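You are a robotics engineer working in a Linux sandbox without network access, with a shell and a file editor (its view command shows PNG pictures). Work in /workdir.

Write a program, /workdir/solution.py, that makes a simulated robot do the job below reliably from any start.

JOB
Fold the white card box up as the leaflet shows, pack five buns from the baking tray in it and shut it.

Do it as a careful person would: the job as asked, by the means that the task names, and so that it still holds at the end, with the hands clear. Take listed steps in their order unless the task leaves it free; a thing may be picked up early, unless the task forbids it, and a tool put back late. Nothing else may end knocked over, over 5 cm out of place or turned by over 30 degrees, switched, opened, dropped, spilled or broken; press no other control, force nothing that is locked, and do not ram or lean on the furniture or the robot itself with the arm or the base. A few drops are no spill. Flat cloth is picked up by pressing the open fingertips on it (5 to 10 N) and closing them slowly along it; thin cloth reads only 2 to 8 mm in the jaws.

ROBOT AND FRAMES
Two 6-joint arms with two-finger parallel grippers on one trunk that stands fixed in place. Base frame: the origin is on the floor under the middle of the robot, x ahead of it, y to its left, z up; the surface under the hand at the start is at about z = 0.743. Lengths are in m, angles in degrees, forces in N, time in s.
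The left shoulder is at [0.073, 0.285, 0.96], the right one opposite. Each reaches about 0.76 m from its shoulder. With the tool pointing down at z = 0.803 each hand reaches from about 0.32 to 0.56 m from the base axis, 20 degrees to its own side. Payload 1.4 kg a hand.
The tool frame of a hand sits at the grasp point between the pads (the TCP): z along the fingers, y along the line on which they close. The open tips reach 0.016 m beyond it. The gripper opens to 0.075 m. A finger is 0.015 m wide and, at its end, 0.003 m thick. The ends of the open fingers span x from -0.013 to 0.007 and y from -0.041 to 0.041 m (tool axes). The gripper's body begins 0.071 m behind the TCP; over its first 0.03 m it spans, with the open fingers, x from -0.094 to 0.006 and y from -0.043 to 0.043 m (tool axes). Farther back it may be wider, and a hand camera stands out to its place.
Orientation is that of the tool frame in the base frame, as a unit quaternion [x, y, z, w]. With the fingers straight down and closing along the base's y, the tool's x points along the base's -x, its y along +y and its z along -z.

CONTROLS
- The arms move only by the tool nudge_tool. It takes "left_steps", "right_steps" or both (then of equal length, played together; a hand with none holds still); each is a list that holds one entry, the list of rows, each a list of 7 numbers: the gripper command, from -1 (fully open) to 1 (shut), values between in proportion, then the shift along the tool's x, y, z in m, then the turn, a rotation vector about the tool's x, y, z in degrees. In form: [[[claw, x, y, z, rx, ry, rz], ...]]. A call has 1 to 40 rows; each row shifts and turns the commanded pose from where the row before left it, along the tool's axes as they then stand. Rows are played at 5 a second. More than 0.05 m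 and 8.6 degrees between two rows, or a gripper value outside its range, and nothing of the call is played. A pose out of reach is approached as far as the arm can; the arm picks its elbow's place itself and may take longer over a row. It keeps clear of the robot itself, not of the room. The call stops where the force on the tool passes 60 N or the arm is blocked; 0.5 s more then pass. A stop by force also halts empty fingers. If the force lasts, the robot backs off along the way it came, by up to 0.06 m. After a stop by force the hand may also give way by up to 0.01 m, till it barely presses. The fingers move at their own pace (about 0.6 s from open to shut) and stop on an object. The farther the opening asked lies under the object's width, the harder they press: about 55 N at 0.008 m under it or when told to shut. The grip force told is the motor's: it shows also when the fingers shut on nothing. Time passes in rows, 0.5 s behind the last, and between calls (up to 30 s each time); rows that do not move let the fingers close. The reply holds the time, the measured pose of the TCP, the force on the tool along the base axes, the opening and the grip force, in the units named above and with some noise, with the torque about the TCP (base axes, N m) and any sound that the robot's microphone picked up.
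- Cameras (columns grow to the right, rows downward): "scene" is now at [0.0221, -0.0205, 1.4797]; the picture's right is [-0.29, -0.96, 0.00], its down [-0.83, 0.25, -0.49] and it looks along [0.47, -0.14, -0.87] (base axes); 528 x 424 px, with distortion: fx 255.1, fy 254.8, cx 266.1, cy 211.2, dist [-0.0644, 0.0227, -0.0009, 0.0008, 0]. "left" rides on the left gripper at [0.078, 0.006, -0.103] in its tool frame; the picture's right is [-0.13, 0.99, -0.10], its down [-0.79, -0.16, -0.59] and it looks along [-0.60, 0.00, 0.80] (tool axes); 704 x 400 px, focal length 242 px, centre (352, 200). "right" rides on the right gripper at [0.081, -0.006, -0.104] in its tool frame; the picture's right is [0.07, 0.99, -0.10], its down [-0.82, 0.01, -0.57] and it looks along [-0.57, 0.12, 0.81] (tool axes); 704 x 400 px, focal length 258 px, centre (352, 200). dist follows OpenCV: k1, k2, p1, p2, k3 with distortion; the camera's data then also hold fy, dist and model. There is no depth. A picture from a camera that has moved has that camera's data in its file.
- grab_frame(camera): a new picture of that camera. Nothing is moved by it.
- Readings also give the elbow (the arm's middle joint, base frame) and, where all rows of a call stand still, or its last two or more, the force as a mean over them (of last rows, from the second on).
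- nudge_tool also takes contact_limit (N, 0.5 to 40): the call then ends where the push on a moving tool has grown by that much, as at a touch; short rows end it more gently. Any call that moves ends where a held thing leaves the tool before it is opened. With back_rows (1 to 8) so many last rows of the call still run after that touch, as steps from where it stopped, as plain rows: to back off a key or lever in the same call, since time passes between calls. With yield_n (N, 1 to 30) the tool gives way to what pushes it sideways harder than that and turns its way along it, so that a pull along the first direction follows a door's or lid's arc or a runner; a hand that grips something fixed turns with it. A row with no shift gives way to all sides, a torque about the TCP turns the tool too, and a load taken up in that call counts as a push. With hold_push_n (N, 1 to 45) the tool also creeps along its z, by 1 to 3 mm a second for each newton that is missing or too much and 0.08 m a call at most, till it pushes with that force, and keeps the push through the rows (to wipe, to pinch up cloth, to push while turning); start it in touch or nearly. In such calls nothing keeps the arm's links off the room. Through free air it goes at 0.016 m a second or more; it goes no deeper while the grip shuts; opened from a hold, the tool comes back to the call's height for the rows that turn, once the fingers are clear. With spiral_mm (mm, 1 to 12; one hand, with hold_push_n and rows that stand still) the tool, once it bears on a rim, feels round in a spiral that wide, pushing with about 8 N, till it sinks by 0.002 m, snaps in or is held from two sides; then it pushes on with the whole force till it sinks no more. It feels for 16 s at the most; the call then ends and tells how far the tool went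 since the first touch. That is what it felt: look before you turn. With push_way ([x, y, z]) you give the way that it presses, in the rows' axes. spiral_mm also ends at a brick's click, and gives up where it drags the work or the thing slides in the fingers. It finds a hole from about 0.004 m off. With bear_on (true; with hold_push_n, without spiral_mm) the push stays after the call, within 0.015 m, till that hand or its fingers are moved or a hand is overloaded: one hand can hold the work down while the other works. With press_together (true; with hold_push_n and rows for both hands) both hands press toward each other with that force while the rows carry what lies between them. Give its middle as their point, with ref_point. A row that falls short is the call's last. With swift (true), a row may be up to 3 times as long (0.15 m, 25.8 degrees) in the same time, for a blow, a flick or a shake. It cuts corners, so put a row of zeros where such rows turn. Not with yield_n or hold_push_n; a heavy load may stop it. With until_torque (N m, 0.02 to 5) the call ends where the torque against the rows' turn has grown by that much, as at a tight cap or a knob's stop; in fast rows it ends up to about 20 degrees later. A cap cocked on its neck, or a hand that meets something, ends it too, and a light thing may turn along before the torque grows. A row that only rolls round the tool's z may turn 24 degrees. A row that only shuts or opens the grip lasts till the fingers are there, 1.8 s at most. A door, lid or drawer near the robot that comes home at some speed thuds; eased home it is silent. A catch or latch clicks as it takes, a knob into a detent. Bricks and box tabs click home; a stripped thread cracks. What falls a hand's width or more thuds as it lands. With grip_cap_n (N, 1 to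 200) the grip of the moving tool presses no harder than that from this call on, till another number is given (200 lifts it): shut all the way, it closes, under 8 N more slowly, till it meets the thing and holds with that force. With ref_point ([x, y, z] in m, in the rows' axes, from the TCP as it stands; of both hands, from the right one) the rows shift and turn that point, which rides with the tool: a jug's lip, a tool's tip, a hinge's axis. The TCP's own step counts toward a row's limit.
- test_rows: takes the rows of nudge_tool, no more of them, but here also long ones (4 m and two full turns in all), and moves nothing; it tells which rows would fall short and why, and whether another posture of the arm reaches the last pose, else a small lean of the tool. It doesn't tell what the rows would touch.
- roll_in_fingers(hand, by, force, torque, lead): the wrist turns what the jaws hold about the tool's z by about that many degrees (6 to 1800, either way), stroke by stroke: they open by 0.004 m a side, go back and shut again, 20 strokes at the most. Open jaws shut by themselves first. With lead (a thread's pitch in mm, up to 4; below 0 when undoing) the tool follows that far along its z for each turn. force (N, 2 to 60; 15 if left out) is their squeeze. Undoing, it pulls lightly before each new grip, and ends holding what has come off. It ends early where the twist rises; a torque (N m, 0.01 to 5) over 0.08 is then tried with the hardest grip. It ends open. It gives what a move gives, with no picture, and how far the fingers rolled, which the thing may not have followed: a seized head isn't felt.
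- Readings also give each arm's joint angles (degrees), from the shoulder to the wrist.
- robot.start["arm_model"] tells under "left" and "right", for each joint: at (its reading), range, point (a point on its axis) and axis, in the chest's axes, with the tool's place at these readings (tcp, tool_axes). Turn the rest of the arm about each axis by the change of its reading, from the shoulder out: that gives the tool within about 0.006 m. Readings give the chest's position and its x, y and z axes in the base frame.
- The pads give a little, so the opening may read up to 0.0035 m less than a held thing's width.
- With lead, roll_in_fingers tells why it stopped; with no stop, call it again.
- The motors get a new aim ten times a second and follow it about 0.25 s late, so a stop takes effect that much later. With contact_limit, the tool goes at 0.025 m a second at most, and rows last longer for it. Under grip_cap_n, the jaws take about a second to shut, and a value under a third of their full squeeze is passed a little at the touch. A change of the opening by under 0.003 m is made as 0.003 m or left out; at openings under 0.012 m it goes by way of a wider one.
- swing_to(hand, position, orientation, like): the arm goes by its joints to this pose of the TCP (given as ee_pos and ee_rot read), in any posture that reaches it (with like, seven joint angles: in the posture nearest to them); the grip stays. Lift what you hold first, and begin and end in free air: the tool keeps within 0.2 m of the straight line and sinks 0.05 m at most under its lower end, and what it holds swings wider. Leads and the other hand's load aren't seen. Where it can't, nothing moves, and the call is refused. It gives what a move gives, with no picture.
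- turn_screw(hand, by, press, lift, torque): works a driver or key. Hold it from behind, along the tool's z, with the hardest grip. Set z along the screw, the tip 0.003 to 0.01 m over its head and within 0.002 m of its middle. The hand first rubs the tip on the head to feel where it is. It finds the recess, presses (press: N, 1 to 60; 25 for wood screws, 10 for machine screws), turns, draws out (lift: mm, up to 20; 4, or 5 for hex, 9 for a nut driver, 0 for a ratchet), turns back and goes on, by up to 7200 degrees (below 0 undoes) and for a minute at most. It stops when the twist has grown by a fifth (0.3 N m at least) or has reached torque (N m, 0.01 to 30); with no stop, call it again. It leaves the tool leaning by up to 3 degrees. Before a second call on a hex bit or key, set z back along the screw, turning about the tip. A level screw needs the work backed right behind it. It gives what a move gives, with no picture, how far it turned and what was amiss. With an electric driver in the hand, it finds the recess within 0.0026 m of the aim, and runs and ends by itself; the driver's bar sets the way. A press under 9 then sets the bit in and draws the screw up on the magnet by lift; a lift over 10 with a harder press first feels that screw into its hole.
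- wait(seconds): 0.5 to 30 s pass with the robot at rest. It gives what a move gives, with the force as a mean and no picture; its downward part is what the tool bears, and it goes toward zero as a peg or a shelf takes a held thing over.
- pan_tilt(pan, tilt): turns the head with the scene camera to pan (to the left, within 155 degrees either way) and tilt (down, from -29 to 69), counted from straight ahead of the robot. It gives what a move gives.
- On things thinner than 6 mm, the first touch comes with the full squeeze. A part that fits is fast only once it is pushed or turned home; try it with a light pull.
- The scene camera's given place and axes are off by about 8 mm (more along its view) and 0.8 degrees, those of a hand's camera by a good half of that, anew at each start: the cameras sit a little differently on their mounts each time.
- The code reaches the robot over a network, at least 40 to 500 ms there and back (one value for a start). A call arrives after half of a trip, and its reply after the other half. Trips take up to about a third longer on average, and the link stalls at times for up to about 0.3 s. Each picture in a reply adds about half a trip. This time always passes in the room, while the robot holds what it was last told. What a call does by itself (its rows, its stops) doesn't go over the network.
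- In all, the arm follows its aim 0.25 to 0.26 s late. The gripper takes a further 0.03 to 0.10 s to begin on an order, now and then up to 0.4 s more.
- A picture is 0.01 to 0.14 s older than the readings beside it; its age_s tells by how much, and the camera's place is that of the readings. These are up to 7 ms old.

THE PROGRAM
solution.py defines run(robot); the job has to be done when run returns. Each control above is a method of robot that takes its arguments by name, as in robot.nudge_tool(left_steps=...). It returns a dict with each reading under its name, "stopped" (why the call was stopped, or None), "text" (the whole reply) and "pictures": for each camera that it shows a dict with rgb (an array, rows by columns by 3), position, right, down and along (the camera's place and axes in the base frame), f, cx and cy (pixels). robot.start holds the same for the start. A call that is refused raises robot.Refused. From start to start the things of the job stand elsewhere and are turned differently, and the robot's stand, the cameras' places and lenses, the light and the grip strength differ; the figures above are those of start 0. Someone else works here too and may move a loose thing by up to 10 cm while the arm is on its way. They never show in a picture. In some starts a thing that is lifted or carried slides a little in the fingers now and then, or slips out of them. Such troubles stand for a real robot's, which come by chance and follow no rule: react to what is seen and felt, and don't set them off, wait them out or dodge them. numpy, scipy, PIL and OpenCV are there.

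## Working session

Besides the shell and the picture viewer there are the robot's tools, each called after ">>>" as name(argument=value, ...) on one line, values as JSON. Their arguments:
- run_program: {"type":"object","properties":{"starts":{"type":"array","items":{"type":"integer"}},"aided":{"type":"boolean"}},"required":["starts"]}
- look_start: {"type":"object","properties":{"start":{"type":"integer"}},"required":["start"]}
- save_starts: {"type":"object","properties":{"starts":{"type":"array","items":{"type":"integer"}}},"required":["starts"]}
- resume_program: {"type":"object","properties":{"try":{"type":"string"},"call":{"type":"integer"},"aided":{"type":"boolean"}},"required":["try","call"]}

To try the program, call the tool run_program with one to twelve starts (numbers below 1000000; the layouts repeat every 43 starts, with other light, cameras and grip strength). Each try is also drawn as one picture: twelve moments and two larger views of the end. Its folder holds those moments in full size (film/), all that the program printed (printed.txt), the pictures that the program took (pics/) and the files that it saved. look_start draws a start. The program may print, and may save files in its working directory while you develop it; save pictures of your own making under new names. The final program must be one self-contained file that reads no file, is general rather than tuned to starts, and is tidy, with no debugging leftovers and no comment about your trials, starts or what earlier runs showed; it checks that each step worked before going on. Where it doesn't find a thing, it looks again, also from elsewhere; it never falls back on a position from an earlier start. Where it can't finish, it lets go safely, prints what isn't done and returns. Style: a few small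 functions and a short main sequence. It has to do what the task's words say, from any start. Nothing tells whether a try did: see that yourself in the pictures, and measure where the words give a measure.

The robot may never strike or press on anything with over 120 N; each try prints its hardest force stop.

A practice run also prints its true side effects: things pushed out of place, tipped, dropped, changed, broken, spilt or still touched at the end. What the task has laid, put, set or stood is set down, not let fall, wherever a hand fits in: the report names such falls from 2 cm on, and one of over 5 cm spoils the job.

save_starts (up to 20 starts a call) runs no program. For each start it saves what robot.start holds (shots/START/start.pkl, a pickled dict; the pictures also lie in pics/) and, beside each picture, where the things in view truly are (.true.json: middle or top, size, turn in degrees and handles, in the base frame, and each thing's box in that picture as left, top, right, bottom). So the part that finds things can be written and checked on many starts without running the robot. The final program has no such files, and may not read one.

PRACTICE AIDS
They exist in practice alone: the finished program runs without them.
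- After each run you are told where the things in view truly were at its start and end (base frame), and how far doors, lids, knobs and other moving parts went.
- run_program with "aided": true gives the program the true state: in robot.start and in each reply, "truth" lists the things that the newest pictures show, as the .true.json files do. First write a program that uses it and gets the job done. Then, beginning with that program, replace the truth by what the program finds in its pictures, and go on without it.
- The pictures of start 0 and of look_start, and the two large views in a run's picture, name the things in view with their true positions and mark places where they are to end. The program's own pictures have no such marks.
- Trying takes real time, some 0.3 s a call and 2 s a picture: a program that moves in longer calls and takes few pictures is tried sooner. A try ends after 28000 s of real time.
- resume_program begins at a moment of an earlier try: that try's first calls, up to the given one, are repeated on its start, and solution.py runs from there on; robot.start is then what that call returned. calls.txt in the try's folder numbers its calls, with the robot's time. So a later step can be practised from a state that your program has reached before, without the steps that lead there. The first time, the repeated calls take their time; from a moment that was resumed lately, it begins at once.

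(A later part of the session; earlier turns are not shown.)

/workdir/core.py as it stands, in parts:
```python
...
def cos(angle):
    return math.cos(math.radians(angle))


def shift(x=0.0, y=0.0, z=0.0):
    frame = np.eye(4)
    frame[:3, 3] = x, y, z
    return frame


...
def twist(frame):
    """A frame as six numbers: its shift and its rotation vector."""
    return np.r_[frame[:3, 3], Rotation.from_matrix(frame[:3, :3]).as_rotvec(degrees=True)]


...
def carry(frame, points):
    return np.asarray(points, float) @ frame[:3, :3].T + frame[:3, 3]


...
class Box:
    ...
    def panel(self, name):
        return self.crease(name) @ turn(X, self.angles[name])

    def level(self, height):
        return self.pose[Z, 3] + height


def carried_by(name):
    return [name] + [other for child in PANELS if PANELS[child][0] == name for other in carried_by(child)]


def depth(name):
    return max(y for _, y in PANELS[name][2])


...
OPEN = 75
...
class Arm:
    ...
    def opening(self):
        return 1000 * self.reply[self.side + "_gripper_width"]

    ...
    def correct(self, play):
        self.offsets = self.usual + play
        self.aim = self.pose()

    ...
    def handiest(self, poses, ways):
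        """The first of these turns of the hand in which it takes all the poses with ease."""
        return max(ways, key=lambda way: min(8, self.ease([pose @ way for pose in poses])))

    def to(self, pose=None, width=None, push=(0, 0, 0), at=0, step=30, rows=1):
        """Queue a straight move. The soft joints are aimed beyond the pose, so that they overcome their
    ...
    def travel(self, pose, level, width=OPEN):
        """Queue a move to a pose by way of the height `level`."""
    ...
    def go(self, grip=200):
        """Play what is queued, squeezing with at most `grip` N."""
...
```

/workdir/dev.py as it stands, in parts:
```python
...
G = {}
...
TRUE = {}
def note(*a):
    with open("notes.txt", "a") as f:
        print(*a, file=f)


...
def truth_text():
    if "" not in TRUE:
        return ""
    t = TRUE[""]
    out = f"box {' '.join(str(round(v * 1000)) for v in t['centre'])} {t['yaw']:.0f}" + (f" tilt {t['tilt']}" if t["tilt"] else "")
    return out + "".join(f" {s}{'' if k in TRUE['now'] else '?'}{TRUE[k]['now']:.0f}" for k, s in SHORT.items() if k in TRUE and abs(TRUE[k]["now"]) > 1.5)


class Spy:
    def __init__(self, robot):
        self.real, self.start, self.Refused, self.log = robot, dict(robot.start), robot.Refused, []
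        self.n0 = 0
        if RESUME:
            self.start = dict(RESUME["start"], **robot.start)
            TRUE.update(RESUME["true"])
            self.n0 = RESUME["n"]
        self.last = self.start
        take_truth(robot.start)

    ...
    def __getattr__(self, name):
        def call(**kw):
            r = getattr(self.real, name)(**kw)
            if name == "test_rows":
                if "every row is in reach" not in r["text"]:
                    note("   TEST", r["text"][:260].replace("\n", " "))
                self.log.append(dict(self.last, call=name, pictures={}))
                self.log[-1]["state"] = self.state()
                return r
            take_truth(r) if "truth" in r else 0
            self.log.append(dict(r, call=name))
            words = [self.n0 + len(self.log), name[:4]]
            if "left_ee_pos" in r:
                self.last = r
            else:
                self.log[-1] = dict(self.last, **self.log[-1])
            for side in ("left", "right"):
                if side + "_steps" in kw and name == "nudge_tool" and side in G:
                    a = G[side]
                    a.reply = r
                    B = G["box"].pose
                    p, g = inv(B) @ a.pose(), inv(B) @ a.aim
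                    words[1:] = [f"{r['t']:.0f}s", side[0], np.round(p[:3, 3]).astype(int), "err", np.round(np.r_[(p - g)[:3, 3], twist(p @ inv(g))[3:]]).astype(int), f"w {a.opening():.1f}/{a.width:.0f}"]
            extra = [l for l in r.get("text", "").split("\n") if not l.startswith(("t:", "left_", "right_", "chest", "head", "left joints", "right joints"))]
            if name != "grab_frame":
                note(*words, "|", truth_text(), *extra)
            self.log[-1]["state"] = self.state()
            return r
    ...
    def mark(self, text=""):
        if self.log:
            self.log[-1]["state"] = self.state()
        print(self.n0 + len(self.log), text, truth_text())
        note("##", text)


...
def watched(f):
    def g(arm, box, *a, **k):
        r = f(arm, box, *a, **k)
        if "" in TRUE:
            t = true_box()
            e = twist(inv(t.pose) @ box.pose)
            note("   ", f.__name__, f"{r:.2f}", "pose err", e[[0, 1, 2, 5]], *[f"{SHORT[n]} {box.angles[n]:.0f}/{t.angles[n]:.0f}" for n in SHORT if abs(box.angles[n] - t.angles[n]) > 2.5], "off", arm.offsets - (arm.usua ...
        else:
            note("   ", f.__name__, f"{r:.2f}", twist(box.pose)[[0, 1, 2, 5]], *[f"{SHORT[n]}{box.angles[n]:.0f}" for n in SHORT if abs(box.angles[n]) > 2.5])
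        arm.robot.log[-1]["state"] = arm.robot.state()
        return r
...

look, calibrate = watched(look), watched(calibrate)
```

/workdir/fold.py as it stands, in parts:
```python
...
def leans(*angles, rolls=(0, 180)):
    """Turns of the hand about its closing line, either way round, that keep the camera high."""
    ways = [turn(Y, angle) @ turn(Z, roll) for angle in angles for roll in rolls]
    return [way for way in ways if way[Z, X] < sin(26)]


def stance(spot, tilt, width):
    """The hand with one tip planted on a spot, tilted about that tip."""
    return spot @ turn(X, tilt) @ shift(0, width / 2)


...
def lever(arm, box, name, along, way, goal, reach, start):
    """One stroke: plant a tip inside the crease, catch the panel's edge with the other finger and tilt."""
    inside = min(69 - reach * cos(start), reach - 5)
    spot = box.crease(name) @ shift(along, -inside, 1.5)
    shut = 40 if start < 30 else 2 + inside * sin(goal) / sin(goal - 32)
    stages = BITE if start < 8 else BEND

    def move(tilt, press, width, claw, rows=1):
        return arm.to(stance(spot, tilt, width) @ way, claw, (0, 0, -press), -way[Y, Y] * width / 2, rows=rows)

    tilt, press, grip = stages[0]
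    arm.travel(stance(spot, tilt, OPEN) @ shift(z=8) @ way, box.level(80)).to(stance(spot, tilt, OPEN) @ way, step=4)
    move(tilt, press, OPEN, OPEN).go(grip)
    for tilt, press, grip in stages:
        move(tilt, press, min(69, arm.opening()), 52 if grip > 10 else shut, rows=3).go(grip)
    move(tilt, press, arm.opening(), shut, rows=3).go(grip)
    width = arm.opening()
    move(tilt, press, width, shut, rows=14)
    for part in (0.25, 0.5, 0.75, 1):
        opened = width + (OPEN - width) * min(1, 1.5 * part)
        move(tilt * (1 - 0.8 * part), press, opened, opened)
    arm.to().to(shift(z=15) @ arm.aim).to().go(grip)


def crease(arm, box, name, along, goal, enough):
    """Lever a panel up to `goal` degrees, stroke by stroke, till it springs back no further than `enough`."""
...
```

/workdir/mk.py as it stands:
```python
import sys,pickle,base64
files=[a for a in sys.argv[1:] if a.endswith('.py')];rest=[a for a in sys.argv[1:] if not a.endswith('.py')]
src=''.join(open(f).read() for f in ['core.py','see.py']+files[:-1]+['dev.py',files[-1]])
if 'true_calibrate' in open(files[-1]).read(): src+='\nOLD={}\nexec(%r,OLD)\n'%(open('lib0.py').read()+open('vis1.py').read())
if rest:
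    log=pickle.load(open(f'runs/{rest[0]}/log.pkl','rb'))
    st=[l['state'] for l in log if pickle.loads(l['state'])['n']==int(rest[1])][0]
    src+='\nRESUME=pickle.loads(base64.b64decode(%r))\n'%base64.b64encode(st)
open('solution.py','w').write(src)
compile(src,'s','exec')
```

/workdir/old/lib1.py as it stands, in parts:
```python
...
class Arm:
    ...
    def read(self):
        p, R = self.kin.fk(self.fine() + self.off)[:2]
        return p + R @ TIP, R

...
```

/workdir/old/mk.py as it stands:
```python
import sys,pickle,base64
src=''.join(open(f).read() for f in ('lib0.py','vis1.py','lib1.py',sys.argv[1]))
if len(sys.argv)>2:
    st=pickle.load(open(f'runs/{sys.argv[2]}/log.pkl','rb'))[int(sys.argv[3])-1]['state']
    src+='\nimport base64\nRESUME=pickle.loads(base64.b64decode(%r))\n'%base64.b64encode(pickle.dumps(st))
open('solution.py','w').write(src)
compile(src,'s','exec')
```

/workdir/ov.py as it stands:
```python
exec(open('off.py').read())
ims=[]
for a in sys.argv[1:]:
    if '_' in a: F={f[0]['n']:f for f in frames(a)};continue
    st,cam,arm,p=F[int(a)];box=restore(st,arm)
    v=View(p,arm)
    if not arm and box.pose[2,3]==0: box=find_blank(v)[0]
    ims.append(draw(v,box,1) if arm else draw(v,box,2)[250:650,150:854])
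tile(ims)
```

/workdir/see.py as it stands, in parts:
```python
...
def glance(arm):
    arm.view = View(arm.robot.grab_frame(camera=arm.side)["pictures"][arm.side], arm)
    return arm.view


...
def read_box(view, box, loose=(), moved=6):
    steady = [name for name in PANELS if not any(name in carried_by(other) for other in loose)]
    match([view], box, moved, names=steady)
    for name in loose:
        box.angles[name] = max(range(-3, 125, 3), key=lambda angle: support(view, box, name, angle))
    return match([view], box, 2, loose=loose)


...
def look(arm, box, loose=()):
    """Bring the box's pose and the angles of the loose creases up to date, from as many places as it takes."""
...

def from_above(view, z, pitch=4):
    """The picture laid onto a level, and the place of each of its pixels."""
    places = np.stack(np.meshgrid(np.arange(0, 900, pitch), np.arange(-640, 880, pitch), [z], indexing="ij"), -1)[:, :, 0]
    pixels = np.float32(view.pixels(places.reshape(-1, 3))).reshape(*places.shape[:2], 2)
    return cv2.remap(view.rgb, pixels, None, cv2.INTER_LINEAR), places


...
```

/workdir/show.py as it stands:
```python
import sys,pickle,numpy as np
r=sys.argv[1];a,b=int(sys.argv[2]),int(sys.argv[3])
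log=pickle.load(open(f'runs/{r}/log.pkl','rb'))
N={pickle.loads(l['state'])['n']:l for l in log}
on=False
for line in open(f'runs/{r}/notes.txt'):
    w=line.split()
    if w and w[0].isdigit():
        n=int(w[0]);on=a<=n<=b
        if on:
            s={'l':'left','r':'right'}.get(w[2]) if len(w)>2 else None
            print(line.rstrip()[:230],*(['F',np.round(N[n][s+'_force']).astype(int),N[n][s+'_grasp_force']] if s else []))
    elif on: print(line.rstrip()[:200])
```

```bash
cd /workdir && python3 show.py 039_start7 0 400 | sed 's/| box.*RB?\?[0-9]*/|/'
```

```text
119 270s l [ 96 130  27] err [-5  1 -4  0  1  0] w 2.3/0 | box 411 233 733 -2 Ls?68 Rs83 LF84 LB82 F [-1 -1  0] 37.1
121 278s l [67 61 31] err [  3 -34 -49   5   1  53] w 2.3/25 | fw-2 F [-2 -2 -2] 36.8
123 283s l [64 95 79] err [ 0  0 -1  0  0  0] w 25.3/25 | F [-1  0 -1] 0.2
125 285s l [  6 -47  92] err [-2  0 -3  0  0 -1] w 75.0/75 | F [ 2  0 -1] 0.0
    look 0.80 pose err [-0.5  2.5  0.6 -0.3] LB 86/82 off [-0.   0.1  0.1 -0.2  0.4  0. ]
## right back ear
128 292s l [  95 -129   30] err [-5  1 -2  0  1  0] w 2.3/0 | F [2 0 0] 50.7
130 301s l [ 72 -71  34] err [  8  24 -46  -5  -1 -52] w 2.3/25 | fw-3 iw2 F [ 2 -2  0] 51.0
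132 305s l [ 63 -92  78] err [-1  3 -2  0  1  0] w 25.1/25 | F [-4  2 -2] 0.0
134 307s l [ 61 -23  93] err [-2  3 -2  0  0  0] w 75.0/75 | F [2 0 1] 0.0
    look 0.82 pose err [-1.9  3.7  0.6 -0.3] RF 75/79 LB 86/82 off [ 0.   0.1  0.1 -0.1  0.4  0. ]
## right front ear
137 314s r [-141 -744  226] err [-4 -2  0  0  0  0] w 75.0/75 | F [ 1 -1  1] 0.0
## ears
139 318s l [  -9 -165   -8] err [-9  2 -8 -2  3  0] w 74.3/75 | F [-2  5 45] 0.0
141 320s l [  -9 -162   -7] err [-9  1 -7 -2  3  0] w 70.2/52 | F [ 0  3 42] 18.3
143 321s l [  -9 -151   -5] err [ -9  12 -11   2   2   0] w 52.2/52 | F [ 2 -1 43] 0.0
145 322s l [  -9 -147   -1] err [ -9   7 -10   4   1  -1] w 51.3/52 | F [-3 -4 38] 0.1
147 323s l [  -8 -141    5] err [-8 11 -7  5 -1 -1] w 38.9/40 | F [-8 -2 28] 0.0
149 325s l [ -11 -134    8] err [-11  12  -4   5   0  -2] w 38.6/40 | F [-7 -1 26] 0.0
151 326s l [ -11 -133    8] err [-11  12  -4   5   0  -2] w 38.6/40 | F [-9  0 28] 0.1
153 331s l [  -1 -163   21] err [-1  4  0  1  0  0] w 75.0/75 | F [ 1 -1  0] 0.1
155 334s l [ -3 -23  93] err [ 1  3 -2  0  0  0] w 75.0/75 | F [ 1 -1  0] 0.0
    look 0.80 pose err [ 1.6  1.1  0.6 -0. ] RF 75/79 LB 86/82 iw 3/-0 off [ 0.   0.  -0.  -0.2  0.2  0. ]
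## inner
158 339s l [  -7 -163   -7] err [-7  1 -7 -3  2  0] w 74.3/75 | F [-2  5 45] 0.1
160 341s l [  -7 -159   -7] err [-7  1 -7 -3  3  0] w 66.9/52 | F [ 1  2 43] 15.6
162 342s l [  -7 -149   -4] err [ -7  10 -10   2   1   0] w 52.0/52 | F [ 3 -1 41] 0.0
164 344s l [  -6 -146    0] err [-6  6 -9  2  0  0] w 51.1/52 | F [ 2 -4 39] 0.1
166 345s l [  -2 -141    8] err [-2  9 -4  2  0  0] w 40.3/40 | F [-1 -2 25] 0.0
168 346s l [  -2 -139   10] err [-2  5 -2  3 -2 -1] w 39.8/40 | F [-7 -1 24] 0.0
170 347s l [  -2 -139   10] err [-2  5 -2  3 -2 -2] w 39.8/40 | F [-7 -2 25] 0.0
172 353s l [  -2 -163   20] err [-2  1 -1  0  0  0] w 75.0/75 | F [2 0 0] 0.1
174 355s l [ -6 -21  92] err [-2  3 -3  0  0  0] w 75.0/75 | F [ 2 -1  0] 0.1
    look 0.79 pose err [ 2.2  0.5  0.6 -0.1] RF 75/82 LB 86/82 off [ 0.   0.  -0.  -0.2  0.3  0. ]
## inner
177 360s l [  -7 -162   -7] err [-7  2 -7 -2  2  0] w 74.3/75 | F [ 1  6 45] 0.1
179 362s l [  -7 -158   -6] err [-7  3 -6 -3  2  0] w 66.5/52 | F [-2  4 43] 13.8
181 363s l [  -7 -147   -4] err [-7 12 -9  2  1  0] w 51.3/52 | F [ 2 -1 42] 0.1
183 365s l [  -7 -144    0] err [-7  7 -9  2  0  0] w 50.4/52 | F [ 1 -3 39] 0.0
185 366s l [  -2 -139    7] err [-2 10 -5  2  0  0] w 38.4/40 | F [-3  0 27] 0.1
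187 367s l [  -2 -137    9] err [-2  6 -2  3 -2 -1] w 38.2/40 | F [-6 -1 25] 0.0
189 368s l [  -2 -137    9] err [-2  6 -2  3 -2 -1] w 38.2/40 | F [-6 -1 24] 0.1
191 374s l [  -3 -160   18] err [-3  3 -3  0  0  0] w 74.7/75 | F [ 0 -1 -1] 0.0
193 376s l [ -7 -20  93] err [-3  4 -2  0  0  0] w 74.7/75 | F [1 0 0] 0.1
    look 0.78 pose err [ 2.4  0.6  0.6 -0.1] RF 75/83 LB 86/82 iw 3/-0 off [ 0.   0.  -0.  -0.2  0.2  0. ]
## inner
196 382s l [  -9 -164   -6] err [-9  0 -6 -3  3  0] w 74.3/75 | F [-2  6 45] 0.1
198 383s l [  -9 -160   -7] err [-9  1 -7 -3  3  0] w 67.4/52 | F [ 3  4 42] 18.9
200 384s l [  -9 -150   -4] err [-9 10 -9  1  2  0] w 51.7/52 | F [ 3  0 41] 0.0
202 386s l [  -9 -145   -1] err [-9  6 -9  4  0 -1] w 50.8/52 | F [-2 -4 39] 0.1
204 387s l [  -9 -138    6] err [-9 12 -6  5  0 -2] w 38.9/40 | F [-8 -3 29] 0.0
206 388s l [ -12 -133   10] err [-12  10  -2   5   0  -3] w 38.4/40 | F [-9 -2 29] 0.1
208 389s l [ -12 -133   10] err [-12  10  -2   5   0  -3] w 38.6/40 | F [-8 -1 28] 0.1
210 395s l [  -2 -159   18] err [-2  5 -3  1  1  0] w 75.0/75 | F [-3  2  0] 0.0
212 397s l [ -6 -19  92] err [-1  5 -3  0  0  0] w 75.0/75 | F [1 0 1] 0.0
    look 0.81 pose err [ 2.   0.8  0.6 -0.1] RF 75/83 LB 86/82 off [ 0.   0.  -0.  -0.2  0.3  0. ]
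## inner
```

```bash
cd /workdir && cat > e15.py <<'E'


def bite(L, box, name, along, press=45, grip=22, tilts=(-2.5, -1, 1, 3, 5, 8, 11, 14, 17, 20, 24), claw=52, at=0.5, reach=None, roll=None):
    inside = 69 - (reach or depth(name))
    spot = box.crease(name) @ shift(along, -inside, 1.5)
    way = L.handiest([stance(spot, 0, OPEN), stance(spot, 30, OPEN)], leans(0, 10, -10, 20, -20))
    look(L, box)
    spot = box.crease(name) @ shift(along, -inside, 1.5)
    low = tilts[0]
    def move(tilt, width, claw, rows=1):
        L.to(stance(spot, tilt, width) @ way, claw, (0, 0, -press), -way[Y, Y] * width * at, rows=rows)
    L.travel(stance(spot, low, OPEN) @ shift(z=8) @ way, box.level(80))
    L.to(stance(spot, low, OPEN) @ way, step=4).go()
    glance(L)
    move(low, OPEN, OPEN)
    L.go(grip)
    glance(L)
    out = []
    w = 69
    for tilt in tilts:
        move(tilt, w, claw)
        L.go(grip)
        if tilt < 4: glance(L)
        w = L.opening()
        out.append(f"{tilt}: {L.opening():.1f} {L.reply['left_grasp_force']:.0f}N " + "/".join(f"{TRUE[n]['now']:.1f}" for n in carried_by(name)))
        if w < 55: break
    print(press, grip, twist(way)[3:], " | ".join(out))
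    move(0, 75, 75, 3)
    L.to().to(shift(z=15) @ L.aim).to().go()
    print("rest", TRUE[name]['now'])
    box.angles[name] = TRUE[name]['now']


def main(robot, L, R):
    box = G["box"]
    for name, along, kw in [("wall top", 0, dict(reach=52.4)), ("lid flap", 0, {})]:
        try:
            print(name)
            bite(L, box, name, along, **kw)
        except Failed as e:
            print(e)
E
python3 mk.py fold.py e15.py 039_start7 137
```

```text
(no output)
```

>>> resume_program(try="039_start7", call=137, aided=true)

```text
start 7: the program ran to its end; ended at 366 s after 76 calls; force stops 0; side effects: none; picture: runs/040_start7/film.png
truly, at the start (base frame, m): white card box middle [0.414, 0.245, 0.733], turned -1.0 degrees; bun middle [0.472, -0.262, 0.748], turned 77.0 degrees; white card box inside top [0.414, 0.246, 0.734], turned -1.0 degrees; bun middle [0.467, -0.172, 0.748], turned -101.0 degrees; bun middle [0.406, -0.224, 0.748], turned 42.0 degrees; bun middle [0.528, -0.089, 0.748], turned -33.0 degrees; bun middle [0.431, -0.041, 0.748], turned 81.0 degrees; white card box front wall middle [0.412, 0.123, 0.733], turned to -0.0 degrees (shut 90.0, open 0.0); white card box left front ear middle [0.296, 0.124, 0.733], turned to -0.0 degrees (shut 90.0, open 0.0); white card box wall top middle [0.412, 0.096, 0.733], turned to -0.0 degrees (shut 90.0, open 0.0); baking tray middle [0.461, -0.153, 0.736], turned -12.0 degrees; white card box inner wall middle [0.412, 0.068, 0.733], turned to 0.0 degrees (shut 90.0, open 0.0); white card box left side middle [0.297, 0.246, 0.733], turned to 0.0 degrees (shut 90.0, open 0.0); white card box right front ear middle [0.528, 0.121, 0.733], turned to -0.0 degrees (shut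 90.0, open 0.0); white card box right side middle [0.53, 0.243, 0.733], turned to 0.0 degrees (shut 90.0, open 0.0); white card box back wall middle [0.415, 0.366, 0.733], turned to -0.0 degrees (shut 90.0, open 0.0)
truly, at the end (base frame, m): white card box middle [0.41, 0.236, 0.733], turned -1.0 degrees; bun middle [0.472, -0.262, 0.748], turned 77.0 degrees; white card box inside top [0.41, 0.237, 0.734], turned -1.0 degrees; bun middle [0.467, -0.172, 0.748], turned -101.0 degrees; bun middle [0.406, -0.224, 0.748], turned 42.0 degrees; bun middle [0.528, -0.089, 0.748], turned -33.0 degrees; bun middle [0.431, -0.041, 0.748], turned 81.0 degrees; white card box lid flap middle [0.418, 0.583, 0.738], turned to 16.1 degrees (shut 90.0, open 0.0); white card box lid middle [0.415, 0.473, 0.733], turned to 0.0 degrees (shut 90.0, open 0.0); white card box left lid wing middle [0.309, 0.479, 0.733], turned to 0.1 degrees (shut 90.0, open 0.0); white card box right lid wing middle [0.521, 0.474, 0.733], turned to 0.1 degrees (shut 90.0, open 0.0); white card box back wall middle [0.412, 0.357, 0.733], turned to -0.0 degrees (shut 90.0, open 0.0); white card box right back ear middle [0.483, 0.331, 0.763], turned to 81.5 degrees (shut 90.0, open 0.0); white card box left back ear middle [0.336, 0.334, 0.766], turned to 82.1 degrees (shut 90.0, open 0.0); white card box right side middle [0.507, 0.233, 0.757], turned to 76.3 degrees (shut 90.0, open 0.0); white card box left side middle [0.309, 0.238, 0.755], turned to 68.0 degrees (shut 90.0, open 0.0)
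truly, parts that move: white card box front wall turns from 90 (shut) to 0 (open) degrees: -0 at the start, -3.1 to -0 on the way, 0 at the end; white card box left front ear turns from 90 (shut) to 0 (open) degrees: -0 at the start, -0 to 83.7 on the way, 83.6 at the end; white card box wall top turns from 90 (shut) to 0 (open) degrees: -0 at the start, -0 to 13.6 on the way, 0.5 at the end; white card box inner wall turns from 90 (shut) to 0 (open) degrees: 0 at the start, -0.5 to 23.8 on the way, 5.7 at the end; white card box left side turns from 90 (shut) to 0 (open) degrees: 0 at the start, 0 to 68 on the way, 68 at the end; white card box right front ear turns from 90 (shut) to 0 (open) degrees: -0 at the start, -0.6 to 137.5 on the way, 78.8 at the end; white card box right side turns from 90 (shut) to 0 (open) degrees: 0 at the start, 0 to 85 on the way, 76.3 at the end; white card box back wall turns from 90 (shut) to 0 (open) degrees: -0 at the start, -0 to 0.7 on the way, -0 at the end
wall top
45 22 [  0.   0. 180.] -2.5: 74.5 21N 0.5/-0.5 | -1: 74.3 20N 0.9/0.4 | 1: 74.3 19N 2.0/1.8 | 3: 74.3 19N 3.1/3.1 | 5: 74.1 18N 4.7/4.9 | 8: 73.6 20N 6.7/7.0 | 11: 73.4 20N 8.4/8.9 | 14: 72.9 18N 9.8/10.7 | 17: 66.9 16N 12.0/13.0 | 20: 66.0 18N 13.6/17.7 | 24: 64.2 19N 12.7/23.8
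rest 0.5
lid flap
45 22 [0. 0. 0.] -2.5: 66.5 15N 0.1 | -1: 66.2 18N 1.4 | 1: 66.0 19N 3.6 | 3: 66.0 21N 7.2 | 5: 65.8 19N 10.3 | 8: 65.5 18N 14.5 | 11: 65.1 18N 19.0 | 14: 64.2 20N 25.4 | 17: 63.5 19N 29.9 | 20: 62.6 18N 35.0 | 24: 61.4 19N 41.0
rest 16.1
```

```bash
cd /workdir && python3 show.py 040_start7 0 400 | sed 's/| box.*RB?\?[0-9]*/|/'
```

```text
141 318s l [-63 115  93] err [-1  2 -2  0  0  0] w 75.0/75 | F [ 1 -1  0] 0.1
    look 0.82 pose err [ 0.1  1.9  0.6 -0.2] RF 75/79 LB 86/82 off [ 0.   0.   0.  -0.2  0.  -0. ]
144 322s l [  -1 -166    4] err [-1  1  4  0  0  0] w 75.0/75 | F [-1  1  3] 0.1
147 324s l [  -7 -166   -8] err [-7  0 -8 -1  2  0] w 75.0/75 | F [-3  2 44] 0.4
150 326s l [  -6 -164   -8] err [-6 -1 -8 -1  2  0] w 74.5/52 | F [-1  0 41] 20.8
153 327s l [  -6 -164   -7] err [-6  2 -8  0  1  0] w 74.3/52 | F [ 2  0 42] 20.0
156 328s l [  -6 -164   -6] err [-6  2 -8  0  1  0] w 74.3/52 | wt2 iw2 F [ 2 -2 42] 19.2
159 329s l [  -6 -163   -5] err [-6  3 -8  0  1  0] w 74.3/52 | wt3 iw3 F [ 2 -2 41] 19.2
162 330s l [  -6 -163   -3] err [-6  3 -8  0  1  0] w 74.1/52 | wt5 iw5 F [ 4 -3 41] 17.8
164 331s l [  -6 -162   -2] err [-6  4 -8  1  1  0] w 73.6/52 | wt7 iw7 F [ 0 -1 41] 19.6
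166 332s l [  -6 -161    0] err [-6  4 -9  2  1  0] w 73.4/52 | wt8 iw9 F [ 1 -3 41] 19.8
168 333s l [  -6 -160    1] err [-6  4 -9  3  0  0] w 72.9/52 | wt10 iw11 F [-2 -4 43] 18.1
170 334s l [  -6 -162    2] err [ -6   2 -10   1   1   0] w 66.9/52 | wt12 iw13 F [-5  0 43] 15.6
172 336s l [  -7 -160    5] err [-7  0 -8  0  1  0] w 66.0/52 | wt14 iw18 F [-1 -2 41] 17.8
174 337s l [  -7 -159    6] err [-7  0 -8  1  1  0] w 64.2/52 | wt13 iw24 F [ 2 -4 41] 18.8
176 340s l [  -2 -166   15] err [-2  0 -2  0  1  0] w 75.0/75 | iw6 F [ 2 -1 -1] 0.0
178 343s l [ -61 -165   93] err [-1  3 -2  0  0  0] w 75.0/75 | iw6 F [ 2 -1  0] 0.1
    look 0.73 pose err [-2.4  2.3  0.6  0. ] RF 75/79 LB 86/82 iw 0/6 off [ 0.   0.3  0.2 -0.2  0.5  0. ]
181 348s l [  0 340   0] err [0 3 0 0 0 0] w 75.0/75 | iw?6 F [-1  0  2] 0.1
184 350s l [ -6 340 -13] err [ -6   3 -13   1   2   0] w 74.5/75 | iw?6 F [-4 -4 43] 0.1
187 352s l [ -5 336 -12] err [ -5   2 -12   1   1   0] w 66.5/52 | iw?6 F [ 3  0 40] 14.6
190 353s l [ -4 335 -12] err [ -4   2 -13   0   1   0] w 66.2/52 | iw?6 F [ 2  3 40] 18.5
193 354s l [ -4 334 -11] err [ -4   1 -13  -1   0   0] w 66.0/52 | iw?6 fl4 F [ 2  2 40] 18.8
196 355s l [ -4 334 -10] err [ -4   1 -13  -1   0   0] w 66.0/52 | iw?6 fl7 F [-1  0 41] 20.6
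199 356s l [ -4 333  -8] err [ -4   0 -13  -1   0   0] w 65.8/52 | iw?6 fl10 F [ 3  4 41] 19.3
201 357s l [ -4 332  -7] err [ -4   0 -13  -2   0   0] w 65.5/52 | iw?6 fl14 F [ 2  2 38] 17.6
203 358s l [ -4 331  -5] err [ -4  -1 -13  -2   0   0] w 65.1/52 | iw?6 fl19 F [ 2  4 39] 17.6
205 359s l [ -4 331  -3] err [ -4  -1 -13  -1   1   0] w 64.2/52 | iw?6 fl25 F [ 0  2 40] 19.5
207 360s l [ -4 329  -2] err [ -4  -2 -13  -2   0   0] w 63.5/52 | iw?6 fl30 F [ 0  2 41] 18.9
209 362s l [ -4 328   0] err [ -4  -2 -13  -2   1   0] w 62.6/52 | iw?6 fl35 F [-2  1 40] 18.0
211 363s l [ -4 327   1] err [ -4  -2 -13  -2   0   0] w 61.4/52 | iw?6 fl41 F [-1  1 41] 19.4
213 366s l [  1 341  15] err [ 1  4 -2  0  0  0] w 75.0/75 | iw?6 fl16 F [ 3  2 -2] 0.1
```

```bash
cd /workdir && python3 ov.py 040_start7 142 145 148 151 182 185
```

```text
(no output)
```

View /workdir/v/a.png

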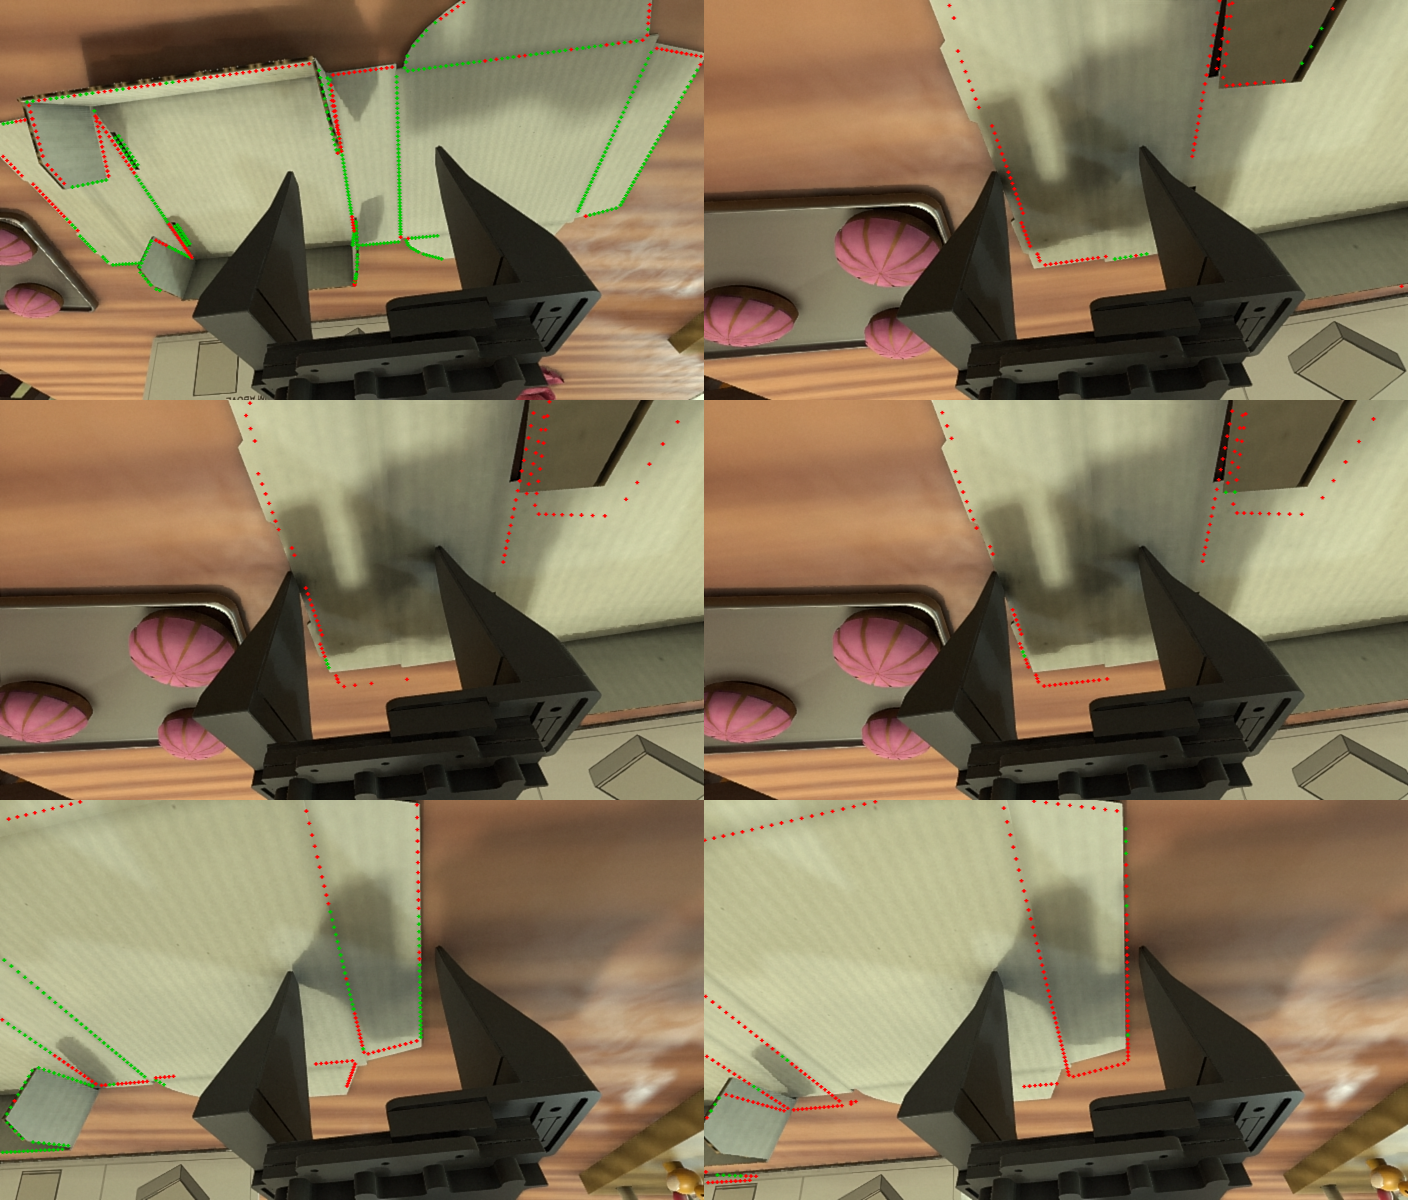

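```bash
cd /workdir && python3 - <<'E'
s=open('see.py').read()
s=s.replace('''def from_above(''','''def approach(arm, box, pose, level=80, width=OPEN):
    """Go to a pose close to the work, and take out what is left of the errors from there."""
    arm.travel(pose, box.level(level), width).to().go()
    before = box.pose
    share = read_box(glance(arm), box)
    if share > 0.45:
        arm.correct(arm.view.play)
    else:
        box.pose = before
    return share


def from_above(''')
open('see.py','w').write(s)
s=open('dev.py').read()
s=s.replace('look, calibrate = watched(look), watched(calibrate)','look, calibrate, approach = watched(look), watched(calibrate), watched(approach)').replace('f.__name__ == "look"','f.__name__ != "calibrate"')
# only report changed angles
s=s.replace('''                note(*words, "|", truth_text(), *extra)''','''                now = truth_text().split()
                note(*words, "|", *now[1:5] * (now[:5] != self.told[:5]), *[w for w in now[5:] if w not in self.told and "?" not in w], *extra)
                self.told = [w.replace("?", "") for w in now]''').replace("        self.n0 = 0\n","        self.n0, self.told = 0, []\n")
open('dev.py','w').write(s)
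s=open('fold.py').read()
s=s.replace('''    inside = min(69 - reach * cos(start), reach - 5)
    spot = box.crease(name) @ shift(along, -inside, 1.5)
''','''    inside = min(67 - reach * cos(start), reach - 5)
''').replace('''        return arm.to(stance(spot, tilt, width) @ way, claw, (0, 0, -press), -way[Y, Y] * width / 2, rows=rows)

    tilt, press, grip = stages[0]
    arm.travel(stance(spot, tilt, OPEN) @ shift(z=8) @ way, box.level(80)).to(stance(spot, tilt, OPEN) @ way, step=4)
''','''        return arm.to(hand(tilt, width), claw, (0, 0, -press), -way[Y, Y] * width / 2, rows=rows)

    tilt, press, grip = stages[0]
    approach(arm, box, shift(z=25) @ hand(tilt, OPEN))
    arm.to(shift(z=8) @ hand(tilt, OPEN)).to(hand(tilt, OPEN), step=4)
''').replace('''    def move(tilt, press''','''    def hand(tilt, width):
        return stance(box.crease(name) @ shift(along, -inside, 1.5), tilt, width) @ way

    def move(tilt, press''').replace("min(69, arm.opening())","min(67, arm.opening())")
open('fold.py','w').write(s)
E
cat > e17.py <<'E'


def main(robot, L, R):
    box = G["box"]
    spot = box.crease("wall top") @ shift(0, -25, 1.5)
    way = L.handiest([stance(spot, -3, OPEN), stance(spot, 0, OPEN) @ shift(z=80), stance(spot, 32, OPEN), stance(spot, 32, 20)], leans(0, 10, -10, 20, -20))
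    for _ in range(5):
        _, y, z = carry(inv(box.crease("wall top")) @ box.panel("inner wall"), [0, 45.7, 0])
        lever(L, box, "wall top", 0, way, 165, math.hypot(y, z), math.degrees(math.atan2(z, y)))
        for n in ("wall top", "inner wall"):
            box.angles[n] = TRUE[n]["now"]
        look(L, box, ["inner wall"])
        robot.mark("inner")
    for name, along in (("lid flap", 0), ("left lid wing", 100), ("right lid wing", -100)):
        crease(L, box, name, along, 168, 93)
        robot.mark(name)
E
python3 mk.py fold.py e17.py 039_start7 137
```

```text
(no output)
```

>>> resume_program(try="039_start7", call=137, aided=true)

```text
start 7: the program ran to its end; ended at 660 s after 323 calls; force stops 0; side effects: bun box lid is still touched; picture: runs/041_start7/film.png
truly, at the start (base frame, m): white card box middle [0.414, 0.245, 0.733], turned -1.0 degrees; bun middle [0.472, -0.262, 0.748], turned 77.0 degrees; white card box inside top [0.414, 0.246, 0.734], turned -1.0 degrees; bun middle [0.467, -0.172, 0.748], turned -101.0 degrees; bun middle [0.406, -0.224, 0.748], turned 42.0 degrees; bun middle [0.528, -0.089, 0.748], turned -33.0 degrees; bun middle [0.431, -0.041, 0.748], turned 81.0 degrees; white card box front wall middle [0.412, 0.123, 0.733], turned to -0.0 degrees (shut 90.0, open 0.0); white card box left front ear middle [0.296, 0.124, 0.733], turned to -0.0 degrees (shut 90.0, open 0.0); white card box wall top middle [0.412, 0.096, 0.733], turned to -0.0 degrees (shut 90.0, open 0.0); baking tray middle [0.461, -0.153, 0.736], turned -12.0 degrees; white card box inner wall middle [0.412, 0.068, 0.733], turned to 0.0 degrees (shut 90.0, open 0.0); white card box left side middle [0.297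, 0.246, 0.733], turned to 0.0 degrees (shut 90.0, open 0.0); white card box right front ear middle [0.528, 0.121, 0.733], turned to -0.0 degrees (shut 90.0, open 0.0); white card box right side middle [0.53, 0.243, 0.733], turned to 0.0 degrees (shut 90.0, open 0.0); white card box back wall middle [0.415, 0.366, 0.733], turned to -0.0 degrees (shut 90.0, open 0.0)
truly, at the end (base frame, m): white card box middle [0.419, 0.251, 0.733], turned -3.0 degrees; bun middle [0.472, -0.262, 0.748], turned 77.0 degrees; white card box inside top [0.419, 0.252, 0.734], turned -3.0 degrees; bun middle [0.467, -0.172, 0.748], turned -101.0 degrees; bun middle [0.406, -0.224, 0.748], turned 42.0 degrees; bun middle [0.528, -0.089, 0.748], turned -33.0 degrees; bun middle [0.431, -0.041, 0.748], turned 81.0 degrees; white card box right lid wing middle [0.54, 0.484, 0.733], turned to 0.3 degrees (shut 90.0, open 0.0); white card box lid middle [0.434, 0.487, 0.733], turned to 0.1 degrees (shut 90.0, open 0.0); white card box lid flap middle [0.439, 0.578, 0.753], turned to 92.8 degrees (shut 90.0, open 0.0); white card box right back ear middle [0.496, 0.344, 0.763], turned to 80.4 degrees (shut 90.0, open 0.0); white card box back wall middle [0.427, 0.372, 0.733], turned to -0.1 degrees (shut 90.0, open 0.0); white card box left lid wing middle [0.35, 0.496, 0.752], turned to 99.6 degrees (shut 90.0, open 0.0); white card box left back ear middle [0.35, 0.352, 0.766], turned to 81.1 degrees (shut 90.0, open 0.0); white card box right side middle [0.516, 0.245, 0.757], turned to 76.1 degrees (shut 90.0, open 0.0); white card box left side middle [0.319, 0.257, 0.755], turned to 67.7 degrees (shut 90.0, open 0.0)
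truly, parts that move: white card box front wall turns from 90 (shut) to 0 (open) degrees: -0 at the start, -1.1 to -0 on the way, 0 at the end; white card box left front ear turns from 90 (shut) to 0 (open) degrees: -0 at the start, -0 to 83.6 on the way, 82.7 at the end; white card box wall top turns from 90 (shut) to 0 (open) degrees: -0 at the start, -0 to 40.9 on the way, 11.8 at the end; white card box inner wall turns from 90 (shut) to 0 (open) degrees: 0 at the start, -4 to 14.3 on the way, -1.5 at the end; white card box left side turns from 90 (shut) to 0 (open) degrees: 0 at the start, 0 to 68 on the way, 67.7 at the end; white card box right front ear turns from 90 (shut) to 0 (open) degrees: -0 at the start, -0 to 78.8 on the way, 78.7 at the end; white card box right side turns from 90 (shut) to 0 (open) degrees: 0 at the start, 0 to 83.1 on the way, 76.1 at the end; white card box back wall turns from 90 (shut) to 0 (open) degrees: -0 at the start, -0.1 to 0.2 on the way, -0.1 at the end
161 inner box 411 237 733 -2 Ls68 Rs76 LF84 RF79 LB82 RB81 wt7
181 inner box 414 242 733 -3 Ls68 Rs76 LF83 RF79 LB82 RB81 wt13
201 inner box 416 250 733 -4 Ls68 Rs76 LF83 RF79 LB82 RB?81 wt16
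221 inner box 417 258 733 -3 Ls68 Rs76 LF83 RF79 LB81 RB?80 wt18
241 inner box 417 257 733 -3 Ls68 Rs76 LF83 RF79 LB81 RB80 wt12
343 lid flap box 419 250 733 -3 Ls68 Rs76 LF?83 RF?79 LB81 RB80 wt?12 fl93
447 left lid wing box 419 250 733 -3 Ls68 Rs76 LF83 RF?79 LB81 RB80 wt?12 Lw100 fl93
solution.py", line 795, in run
    main(spy, G["left"], G["right"])
    ~~~~^^^^^^^^^^^^^^^^^^^^^^^^^^^^
  File "solution.py", line 831, in main
    crease(L, box, name, along, 168, 93)
    ~~~~~~^^^^^^^^^^^^^^^^^^^^^^^^^^^^^^
  File "solution.py", line 634, in crease
    lever(arm, box, name, along, way, goal, depth(name), box.angles[name])
    ~~~~~^^^^^^^^^^^^^^^^^^^^^^^^^^^^^^^^^^^^^^^^^^^^^^^^^^^^^^^^^^^^^^^^^
  File "solution.py", line 619, in lever
    move(tilt, press, min(67, arm.opening()), 52 if grip > 10 else shut, rows=3).go(grip)
    ~~~~~~~~~~~~~~~~~~~~~~~~~~~~~~~~~~~~~~~~~~~~~~~~~~~~~~~~~~~~~~~~~~~~~~~~~~~~~~~^^^^^^
  File "solution.py", line 236, in go
    self.fail("was stopped on its way")
    ~~~~~~~~~^^^^^^^^^^^^^^^^^^^^^^^^^^
  File "solution.py", line 145, in fail
    raise Failed(f"the {self.side} arm {why}")
<run_path>.Failed: the left arm was stopped on its way
```

```bash
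cd /workdir && python3 show.py 041_start7 0 700 | cut -c1-130 | head -75
```

```text
141 317s l [  -4 -167   24] err [-4  2 -1  0  0  0] w 75.0/75 | 409 234 733 -1 Ls68 Rs76 LF84 RF79 LB82 F [0 1 0] 0.0
    approach 0.69 pose err [ 1.3 -0.1  0.6 -0.4] RF 75/79 LB 86/82 off [-0.   0.4  0.2 -0.7  1.1  0. ]
144 320s l [  -5 -166  -12] err [ -5   2 -11   0   1   0] w 75.0/75 | F [-3  2 42] 0.0
146 322s l [  -5 -162  -11] err [ -5   2 -11   0   1   0] w 68.5/52 | F [ 0 -1 40] 18.7
148 323s l [  -5 -160   -6] err [ -5   4 -12   1   1   0] w 68.1/52 | wt7 iw7 F [ 1 -2 40] 18.7
150 325s l [  -5 -157   -1] err [ -5   6 -12   1   1   0] w 66.7/52 | wt13 iw14 F [-3  0 38] 17.7
152 327s l [  -2 -156    8] err [-2  5 -7  2  0  0] w 65.8/40 | Rs78 wt22 F [ 0 -2 24] 3.1
154 329s l [  -1 -155   12] err [-1  4 -7  2 -2 -2] w 42.8/40 | 410 237 733 -2 Rs80 RB81 wt7 stopped in row 3 (left hand): the hel
156 330s l [  -1 -147    6] err [-1  2 -7  3 -2 -2] w 38.4/40 | Rs81 F [-4 -4 21] 0.0
158 336s l [  -1 -166   16] err [-1  2 -5  1  0  1] w 75.0/75 | 411 237 733 -2 Rs76 F [ 0  0 -1] 0.0
160 338s l [ -3 -25  92] err [ 1  3 -3  1  0  0] w 75.0/75 | F [1 0 0] 0.1
    look 0.79 pose err [1.7 0.8 0.6 0.2] RF 75/79 LB 86/82 iw 3/-1 off [ 0.   0.   0.  -0.2  0.2  0. ]
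## inner
163 341s l [   2 -165   22] err [ 2  3 -5  1  0  0] w 75.0/75 | F [-1  1  1] 0.0
    approach 0.66 pose err [ 0.9 -0.9  0.6  0. ] RF 75/79 LB 86/82 iw 3/-1 off [ 0.   0.2  0.1 -0.5  0.8  0. ]
166 344s l [   0 -165   -3] err [ 0  3 -4  1  0  0] w 75.0/75 | F [ 3 -2 26] 0.1
168 345s l [   1 -161   -3] err [ 1  2 -4  1  0  0] w 72.7/40 | wt8 F [ 1 -3 25] 9.7
170 347s l [   1 -158    6] err [ 1  5 -4  2  0  0] w 70.4/40 | wt19 iw8 F [ 0 -1 23] 6.0
172 349s l [   1 -155   11] err [ 1  6 -5  3  0  0] w 68.1/40 | Rs78 LF83 wt28 iw13 F [-1 -1 24] 8.4
174 350s l [   0 -153   13] err [ 0  6 -6  4 -2 -1] w 59.8/40 | 414 241 733 -3 Rs83 wt33 F [-3 -3 22] 2.8
176 352s l [   0 -157   12] err [ 0 -2 -5  2 -2 -1] w 53.6/40 | Rs82 wt32 iw12 F [ 0 -6 20] 6.1
178 357s l [  -2 -166   15] err [-2  1 -6  1  0  0] w 75.0/75 | 414 242 733 -3 Rs76 wt13 F [0 0 0] 0.0
180 360s l [ -3 -24  95] err [1 3 0 1 0 0] w 75.0/75 | F [1 0 0] 0.0
    look 0.79 pose err [ 2.6 -0.5  0.6 -0. ] RF 75/79 LB 86/82 iw 5/-1 off [ 0.   0.  -0.  -0.2  0.2  0. ]
## inner
183 363s l [   2 -165   23] err [ 2  1 -3  1  0  0] w 75.0/75 | F [1 0 1] 0.0
    approach 0.52 pose err [ 0.8 -2.7  0.6  0. ] RF 75/79 LB 86/82 iw 5/-1 off [-0.  -0.   0.   0.3  0.2 -0. ]
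186 366s l [   1 -164    0] err [ 1  2 -2  1  0  0] w 75.0/75 | F [ 1 -2 26] 0.0
188 367s l [   2 -161    0] err [ 2  2 -1  1  0  0] w 71.3/40 | F [ 1 -2 25] 11.0
190 369s l [   2 -157    8] err [ 2  4 -1  1 -1  1] w 68.3/40 | wt26 iw8 F [ 1 -1 26] 4.3
192 370s l [   2 -154   13] err [ 2  5 -2  2  0  1] w 65.8/40 | Rs78 wt35 iw12 F [ 0 -1 24] 5.2
194 372s l [   4 -153   15] err [ 4  3 -4  3 -2 -1] w 55.4/40 | 415 247 733 -4 Rs79 wt38 F [ 0 -2 21] 5.7
196 373s l [   4 -154   14] err [ 4 -2 -2  1 -2 -1] w 50.4/40 | 416 250 733 -4 Rs78 wt37 iw11 F [-2 -3 22] 7.3
198 379s l [  -1 -165   14] err [-1  1 -6  1  1  1] w 75.0/75 | Rs76 wt16 F [-2  1  0] 0.1
200 381s l [ -49 -309   88] err [ 3  0 -7  1  0  0] w 75.0/75 | F [-1 -1  0] 0.0
    look 0.58 pose err [-7.5 -2.3  0.6 -0.3] RF 75/79 LB 86/82 iw -5/-0 off [ 0.   0.   0.   0.  -0.1 -0.1]
## inner
203 384s l [   4 -165   23] err [ 4  2 -3  1  0  0] w 75.0/75 | F [-2  0  1] 0.1
    approach 0.77 pose err [-1.3  0.2  0.6  0.2] RF 75/79 LB 86/82 iw -5/-0 off [ 0.   0.4  0.2 -0.4  1.   0. ]
206 387s l [   3 -166   -3] err [ 3  1 -5  1  0  0] w 75.0/75 | F [ 1 -2 25] 0.0
208 388s l [   3 -162   -3] err [ 3  1 -5  1 -1  0] w 68.5/40 | F [ 1 -1 24] 9.1
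210 390s l [   3 -158    4] err [ 3  4 -5  1  0  0] w 65.3/40 | wt30 iw7 F [ 0 -1 23] 10.8
212 392s l [   3 -156    8] err [ 3  4 -6  2 -1  0] w 61.2/40 | 416 251 733 -4 Rs77 wt38 iw11 F [ 0 -1 22] 7.8
214 393s l [   4 -155   10] err [ 4  1 -8  3 -2 -1] w 52.0/40 | 416 256 733 -3 Rs78 LB81 wt41 F [-1 -4 20] 6.0
216 395s l [   4 -156    9] err [ 4 -4 -6  1 -2 -1] w 49.0/40 | 417 258 733 -3 RB80 wt40 F [-2 -5 20] 6.4
218 400s l [   0 -168   14] err [ 0 -1 -6  1  1  0] w 75.0/75 | Rs76 wt18 F [ 5 -2 -3] 0.1
220 403s l [ -48 -311   90] err [ 3  0 -5  1  0  0] w 75.0/75 | F [-1  1  1] 0.0
    look 0.60 pose err [-5.9 -1.2  0.6 -1.2] RF 75/79 LB 86/81 iw 93/-0 off [ 0.  0.  0. -0. -0.  0.]
## inner
223 406s l [   2 -140   22] err [ 2  2 -5  2  0  0] w 75.0/75 | F [0 0 1] 0.0
    approach 0.41 pose err [-5.9 -1.2  0.6 -1.2] RF 75/79 LB 86/81 iw 93/-0 off [ 0.  0.  0. -0. -0.  0.]
226 409s l [   1 -143    0] err [ 1 -1 -1 -1  1  0] w 75.0/75 | wt4 iw-4 F [-1  1 26] 0.1
228 410s l [   2 -140    0] err [ 2 -2 -1  0  0  0] w 70.6/16 | wt3 F [-1  1 25] 10.1
230 412s l [   1 -129    5] err [ 1  8 -4  2  0  0] w 47.8/16 | 417 257 733 -3 wt12 F [-1  3 24] 0.1
232 413s l [   1 -115    4] err [ 1 11 -7  3 -1  0] w 22.8/16 | F [-2  2 25] 0.1
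234 415s l [   2 -109    4] err [ 2  5 -4  2  0  0] w 15.0/16 | F [ 0 -1 23] 0.1
236 416s l [   2 -108    4] err [ 2  3 -2  2  0  0] w 14.7/16 | F [-1 -1 23] 0.0
238 421s l [   1 -141   16] err [ 1  1 -5  1  1  0] w 75.0/75 | F [ 1  0 -2] 0.0
240 424s l [51  4 97] err [3 2 2 2 0 1] w 75.0/75 | F [3 0 1] 0.1
    look 0.83 pose err [-2.7  1.3  0.6 -0.3] RF 75/79 LB 86/81 iw 2/-2 off [ 0.   0.1  0.1  0.1  0.2 -0. ]
## inner
243 427s l [ -1 343  34] err [-1  3 10  1  0  0] w 75.0/75 | F [-1  0  0] 0.0
    approach 0.85 pose err [-1.8 -0.7  0.6 -0.6] RF 75/79 LB 86/81 iw 2/-2 off [-0.   0.3  0.2  0.  -0.3  0. ]
246 431s l [ -9 337 -12] err [ -9  -3 -12   0   2   0] w 75.0/75 | F [ 1  1 38] 0.7
248 432s l [-10 333 -12] err [-10  -2 -12   0   2   0] w 66.7/52 | F [ 3  1 37] 20.1
250 434s l [-10 330  -7] err [-10  -5 -13  -1   2   0] w 65.8/52 | fl15 F [ 1  1 38] 18.4
252 435s l [-10 326  -3] err [-10  -8 -13  -2   1   0] w 63.9/52 | fl30 F [ 0  1 34] 19.9
254 436s l [ -8 320   4] err [ -8 -12 -11  -2   2   0] w 43.7/40 | fl13 F [ 1  0 22] 0.1
256 438s l [ -5 315   7] err [-5 -5 -6 -1  1  0] w 39.6/40 | F [ 1  2 18] 0.0
258 439s l [ -5 315   7] err [-5 -4 -5 -1  1  0] w 39.6/40 | F [ 2  2 17] 0.0
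260 444s l [  0 342  30] err [0 3 9 1 0 0] w 75.0/75 | F [2 1 0] 0.0
262 448s l [-51 196  99] err [0 0 4 1 0 0] w 75.0/75 | F [0 0 0] 0.0
    look 0.81 pose err [-0.8  0.9  0.6 -0.7] RF 75/79 LB 86/81 iw 2/-2 off [ 0.   0.   0.   0.1 -0.1  0. ]
265 451s l [  0 340  34] err [0 2 8 2 0 0] w 75.0/75 | F [1 1 0] 0.1
    approach 0.88 pose err [-2.3  1.4  0.6 -0.3] RF 75/79 LB 86/81 iw 2/-2 off [ 0.   0.3  0.2  0.1 -0.3  0. ]
```

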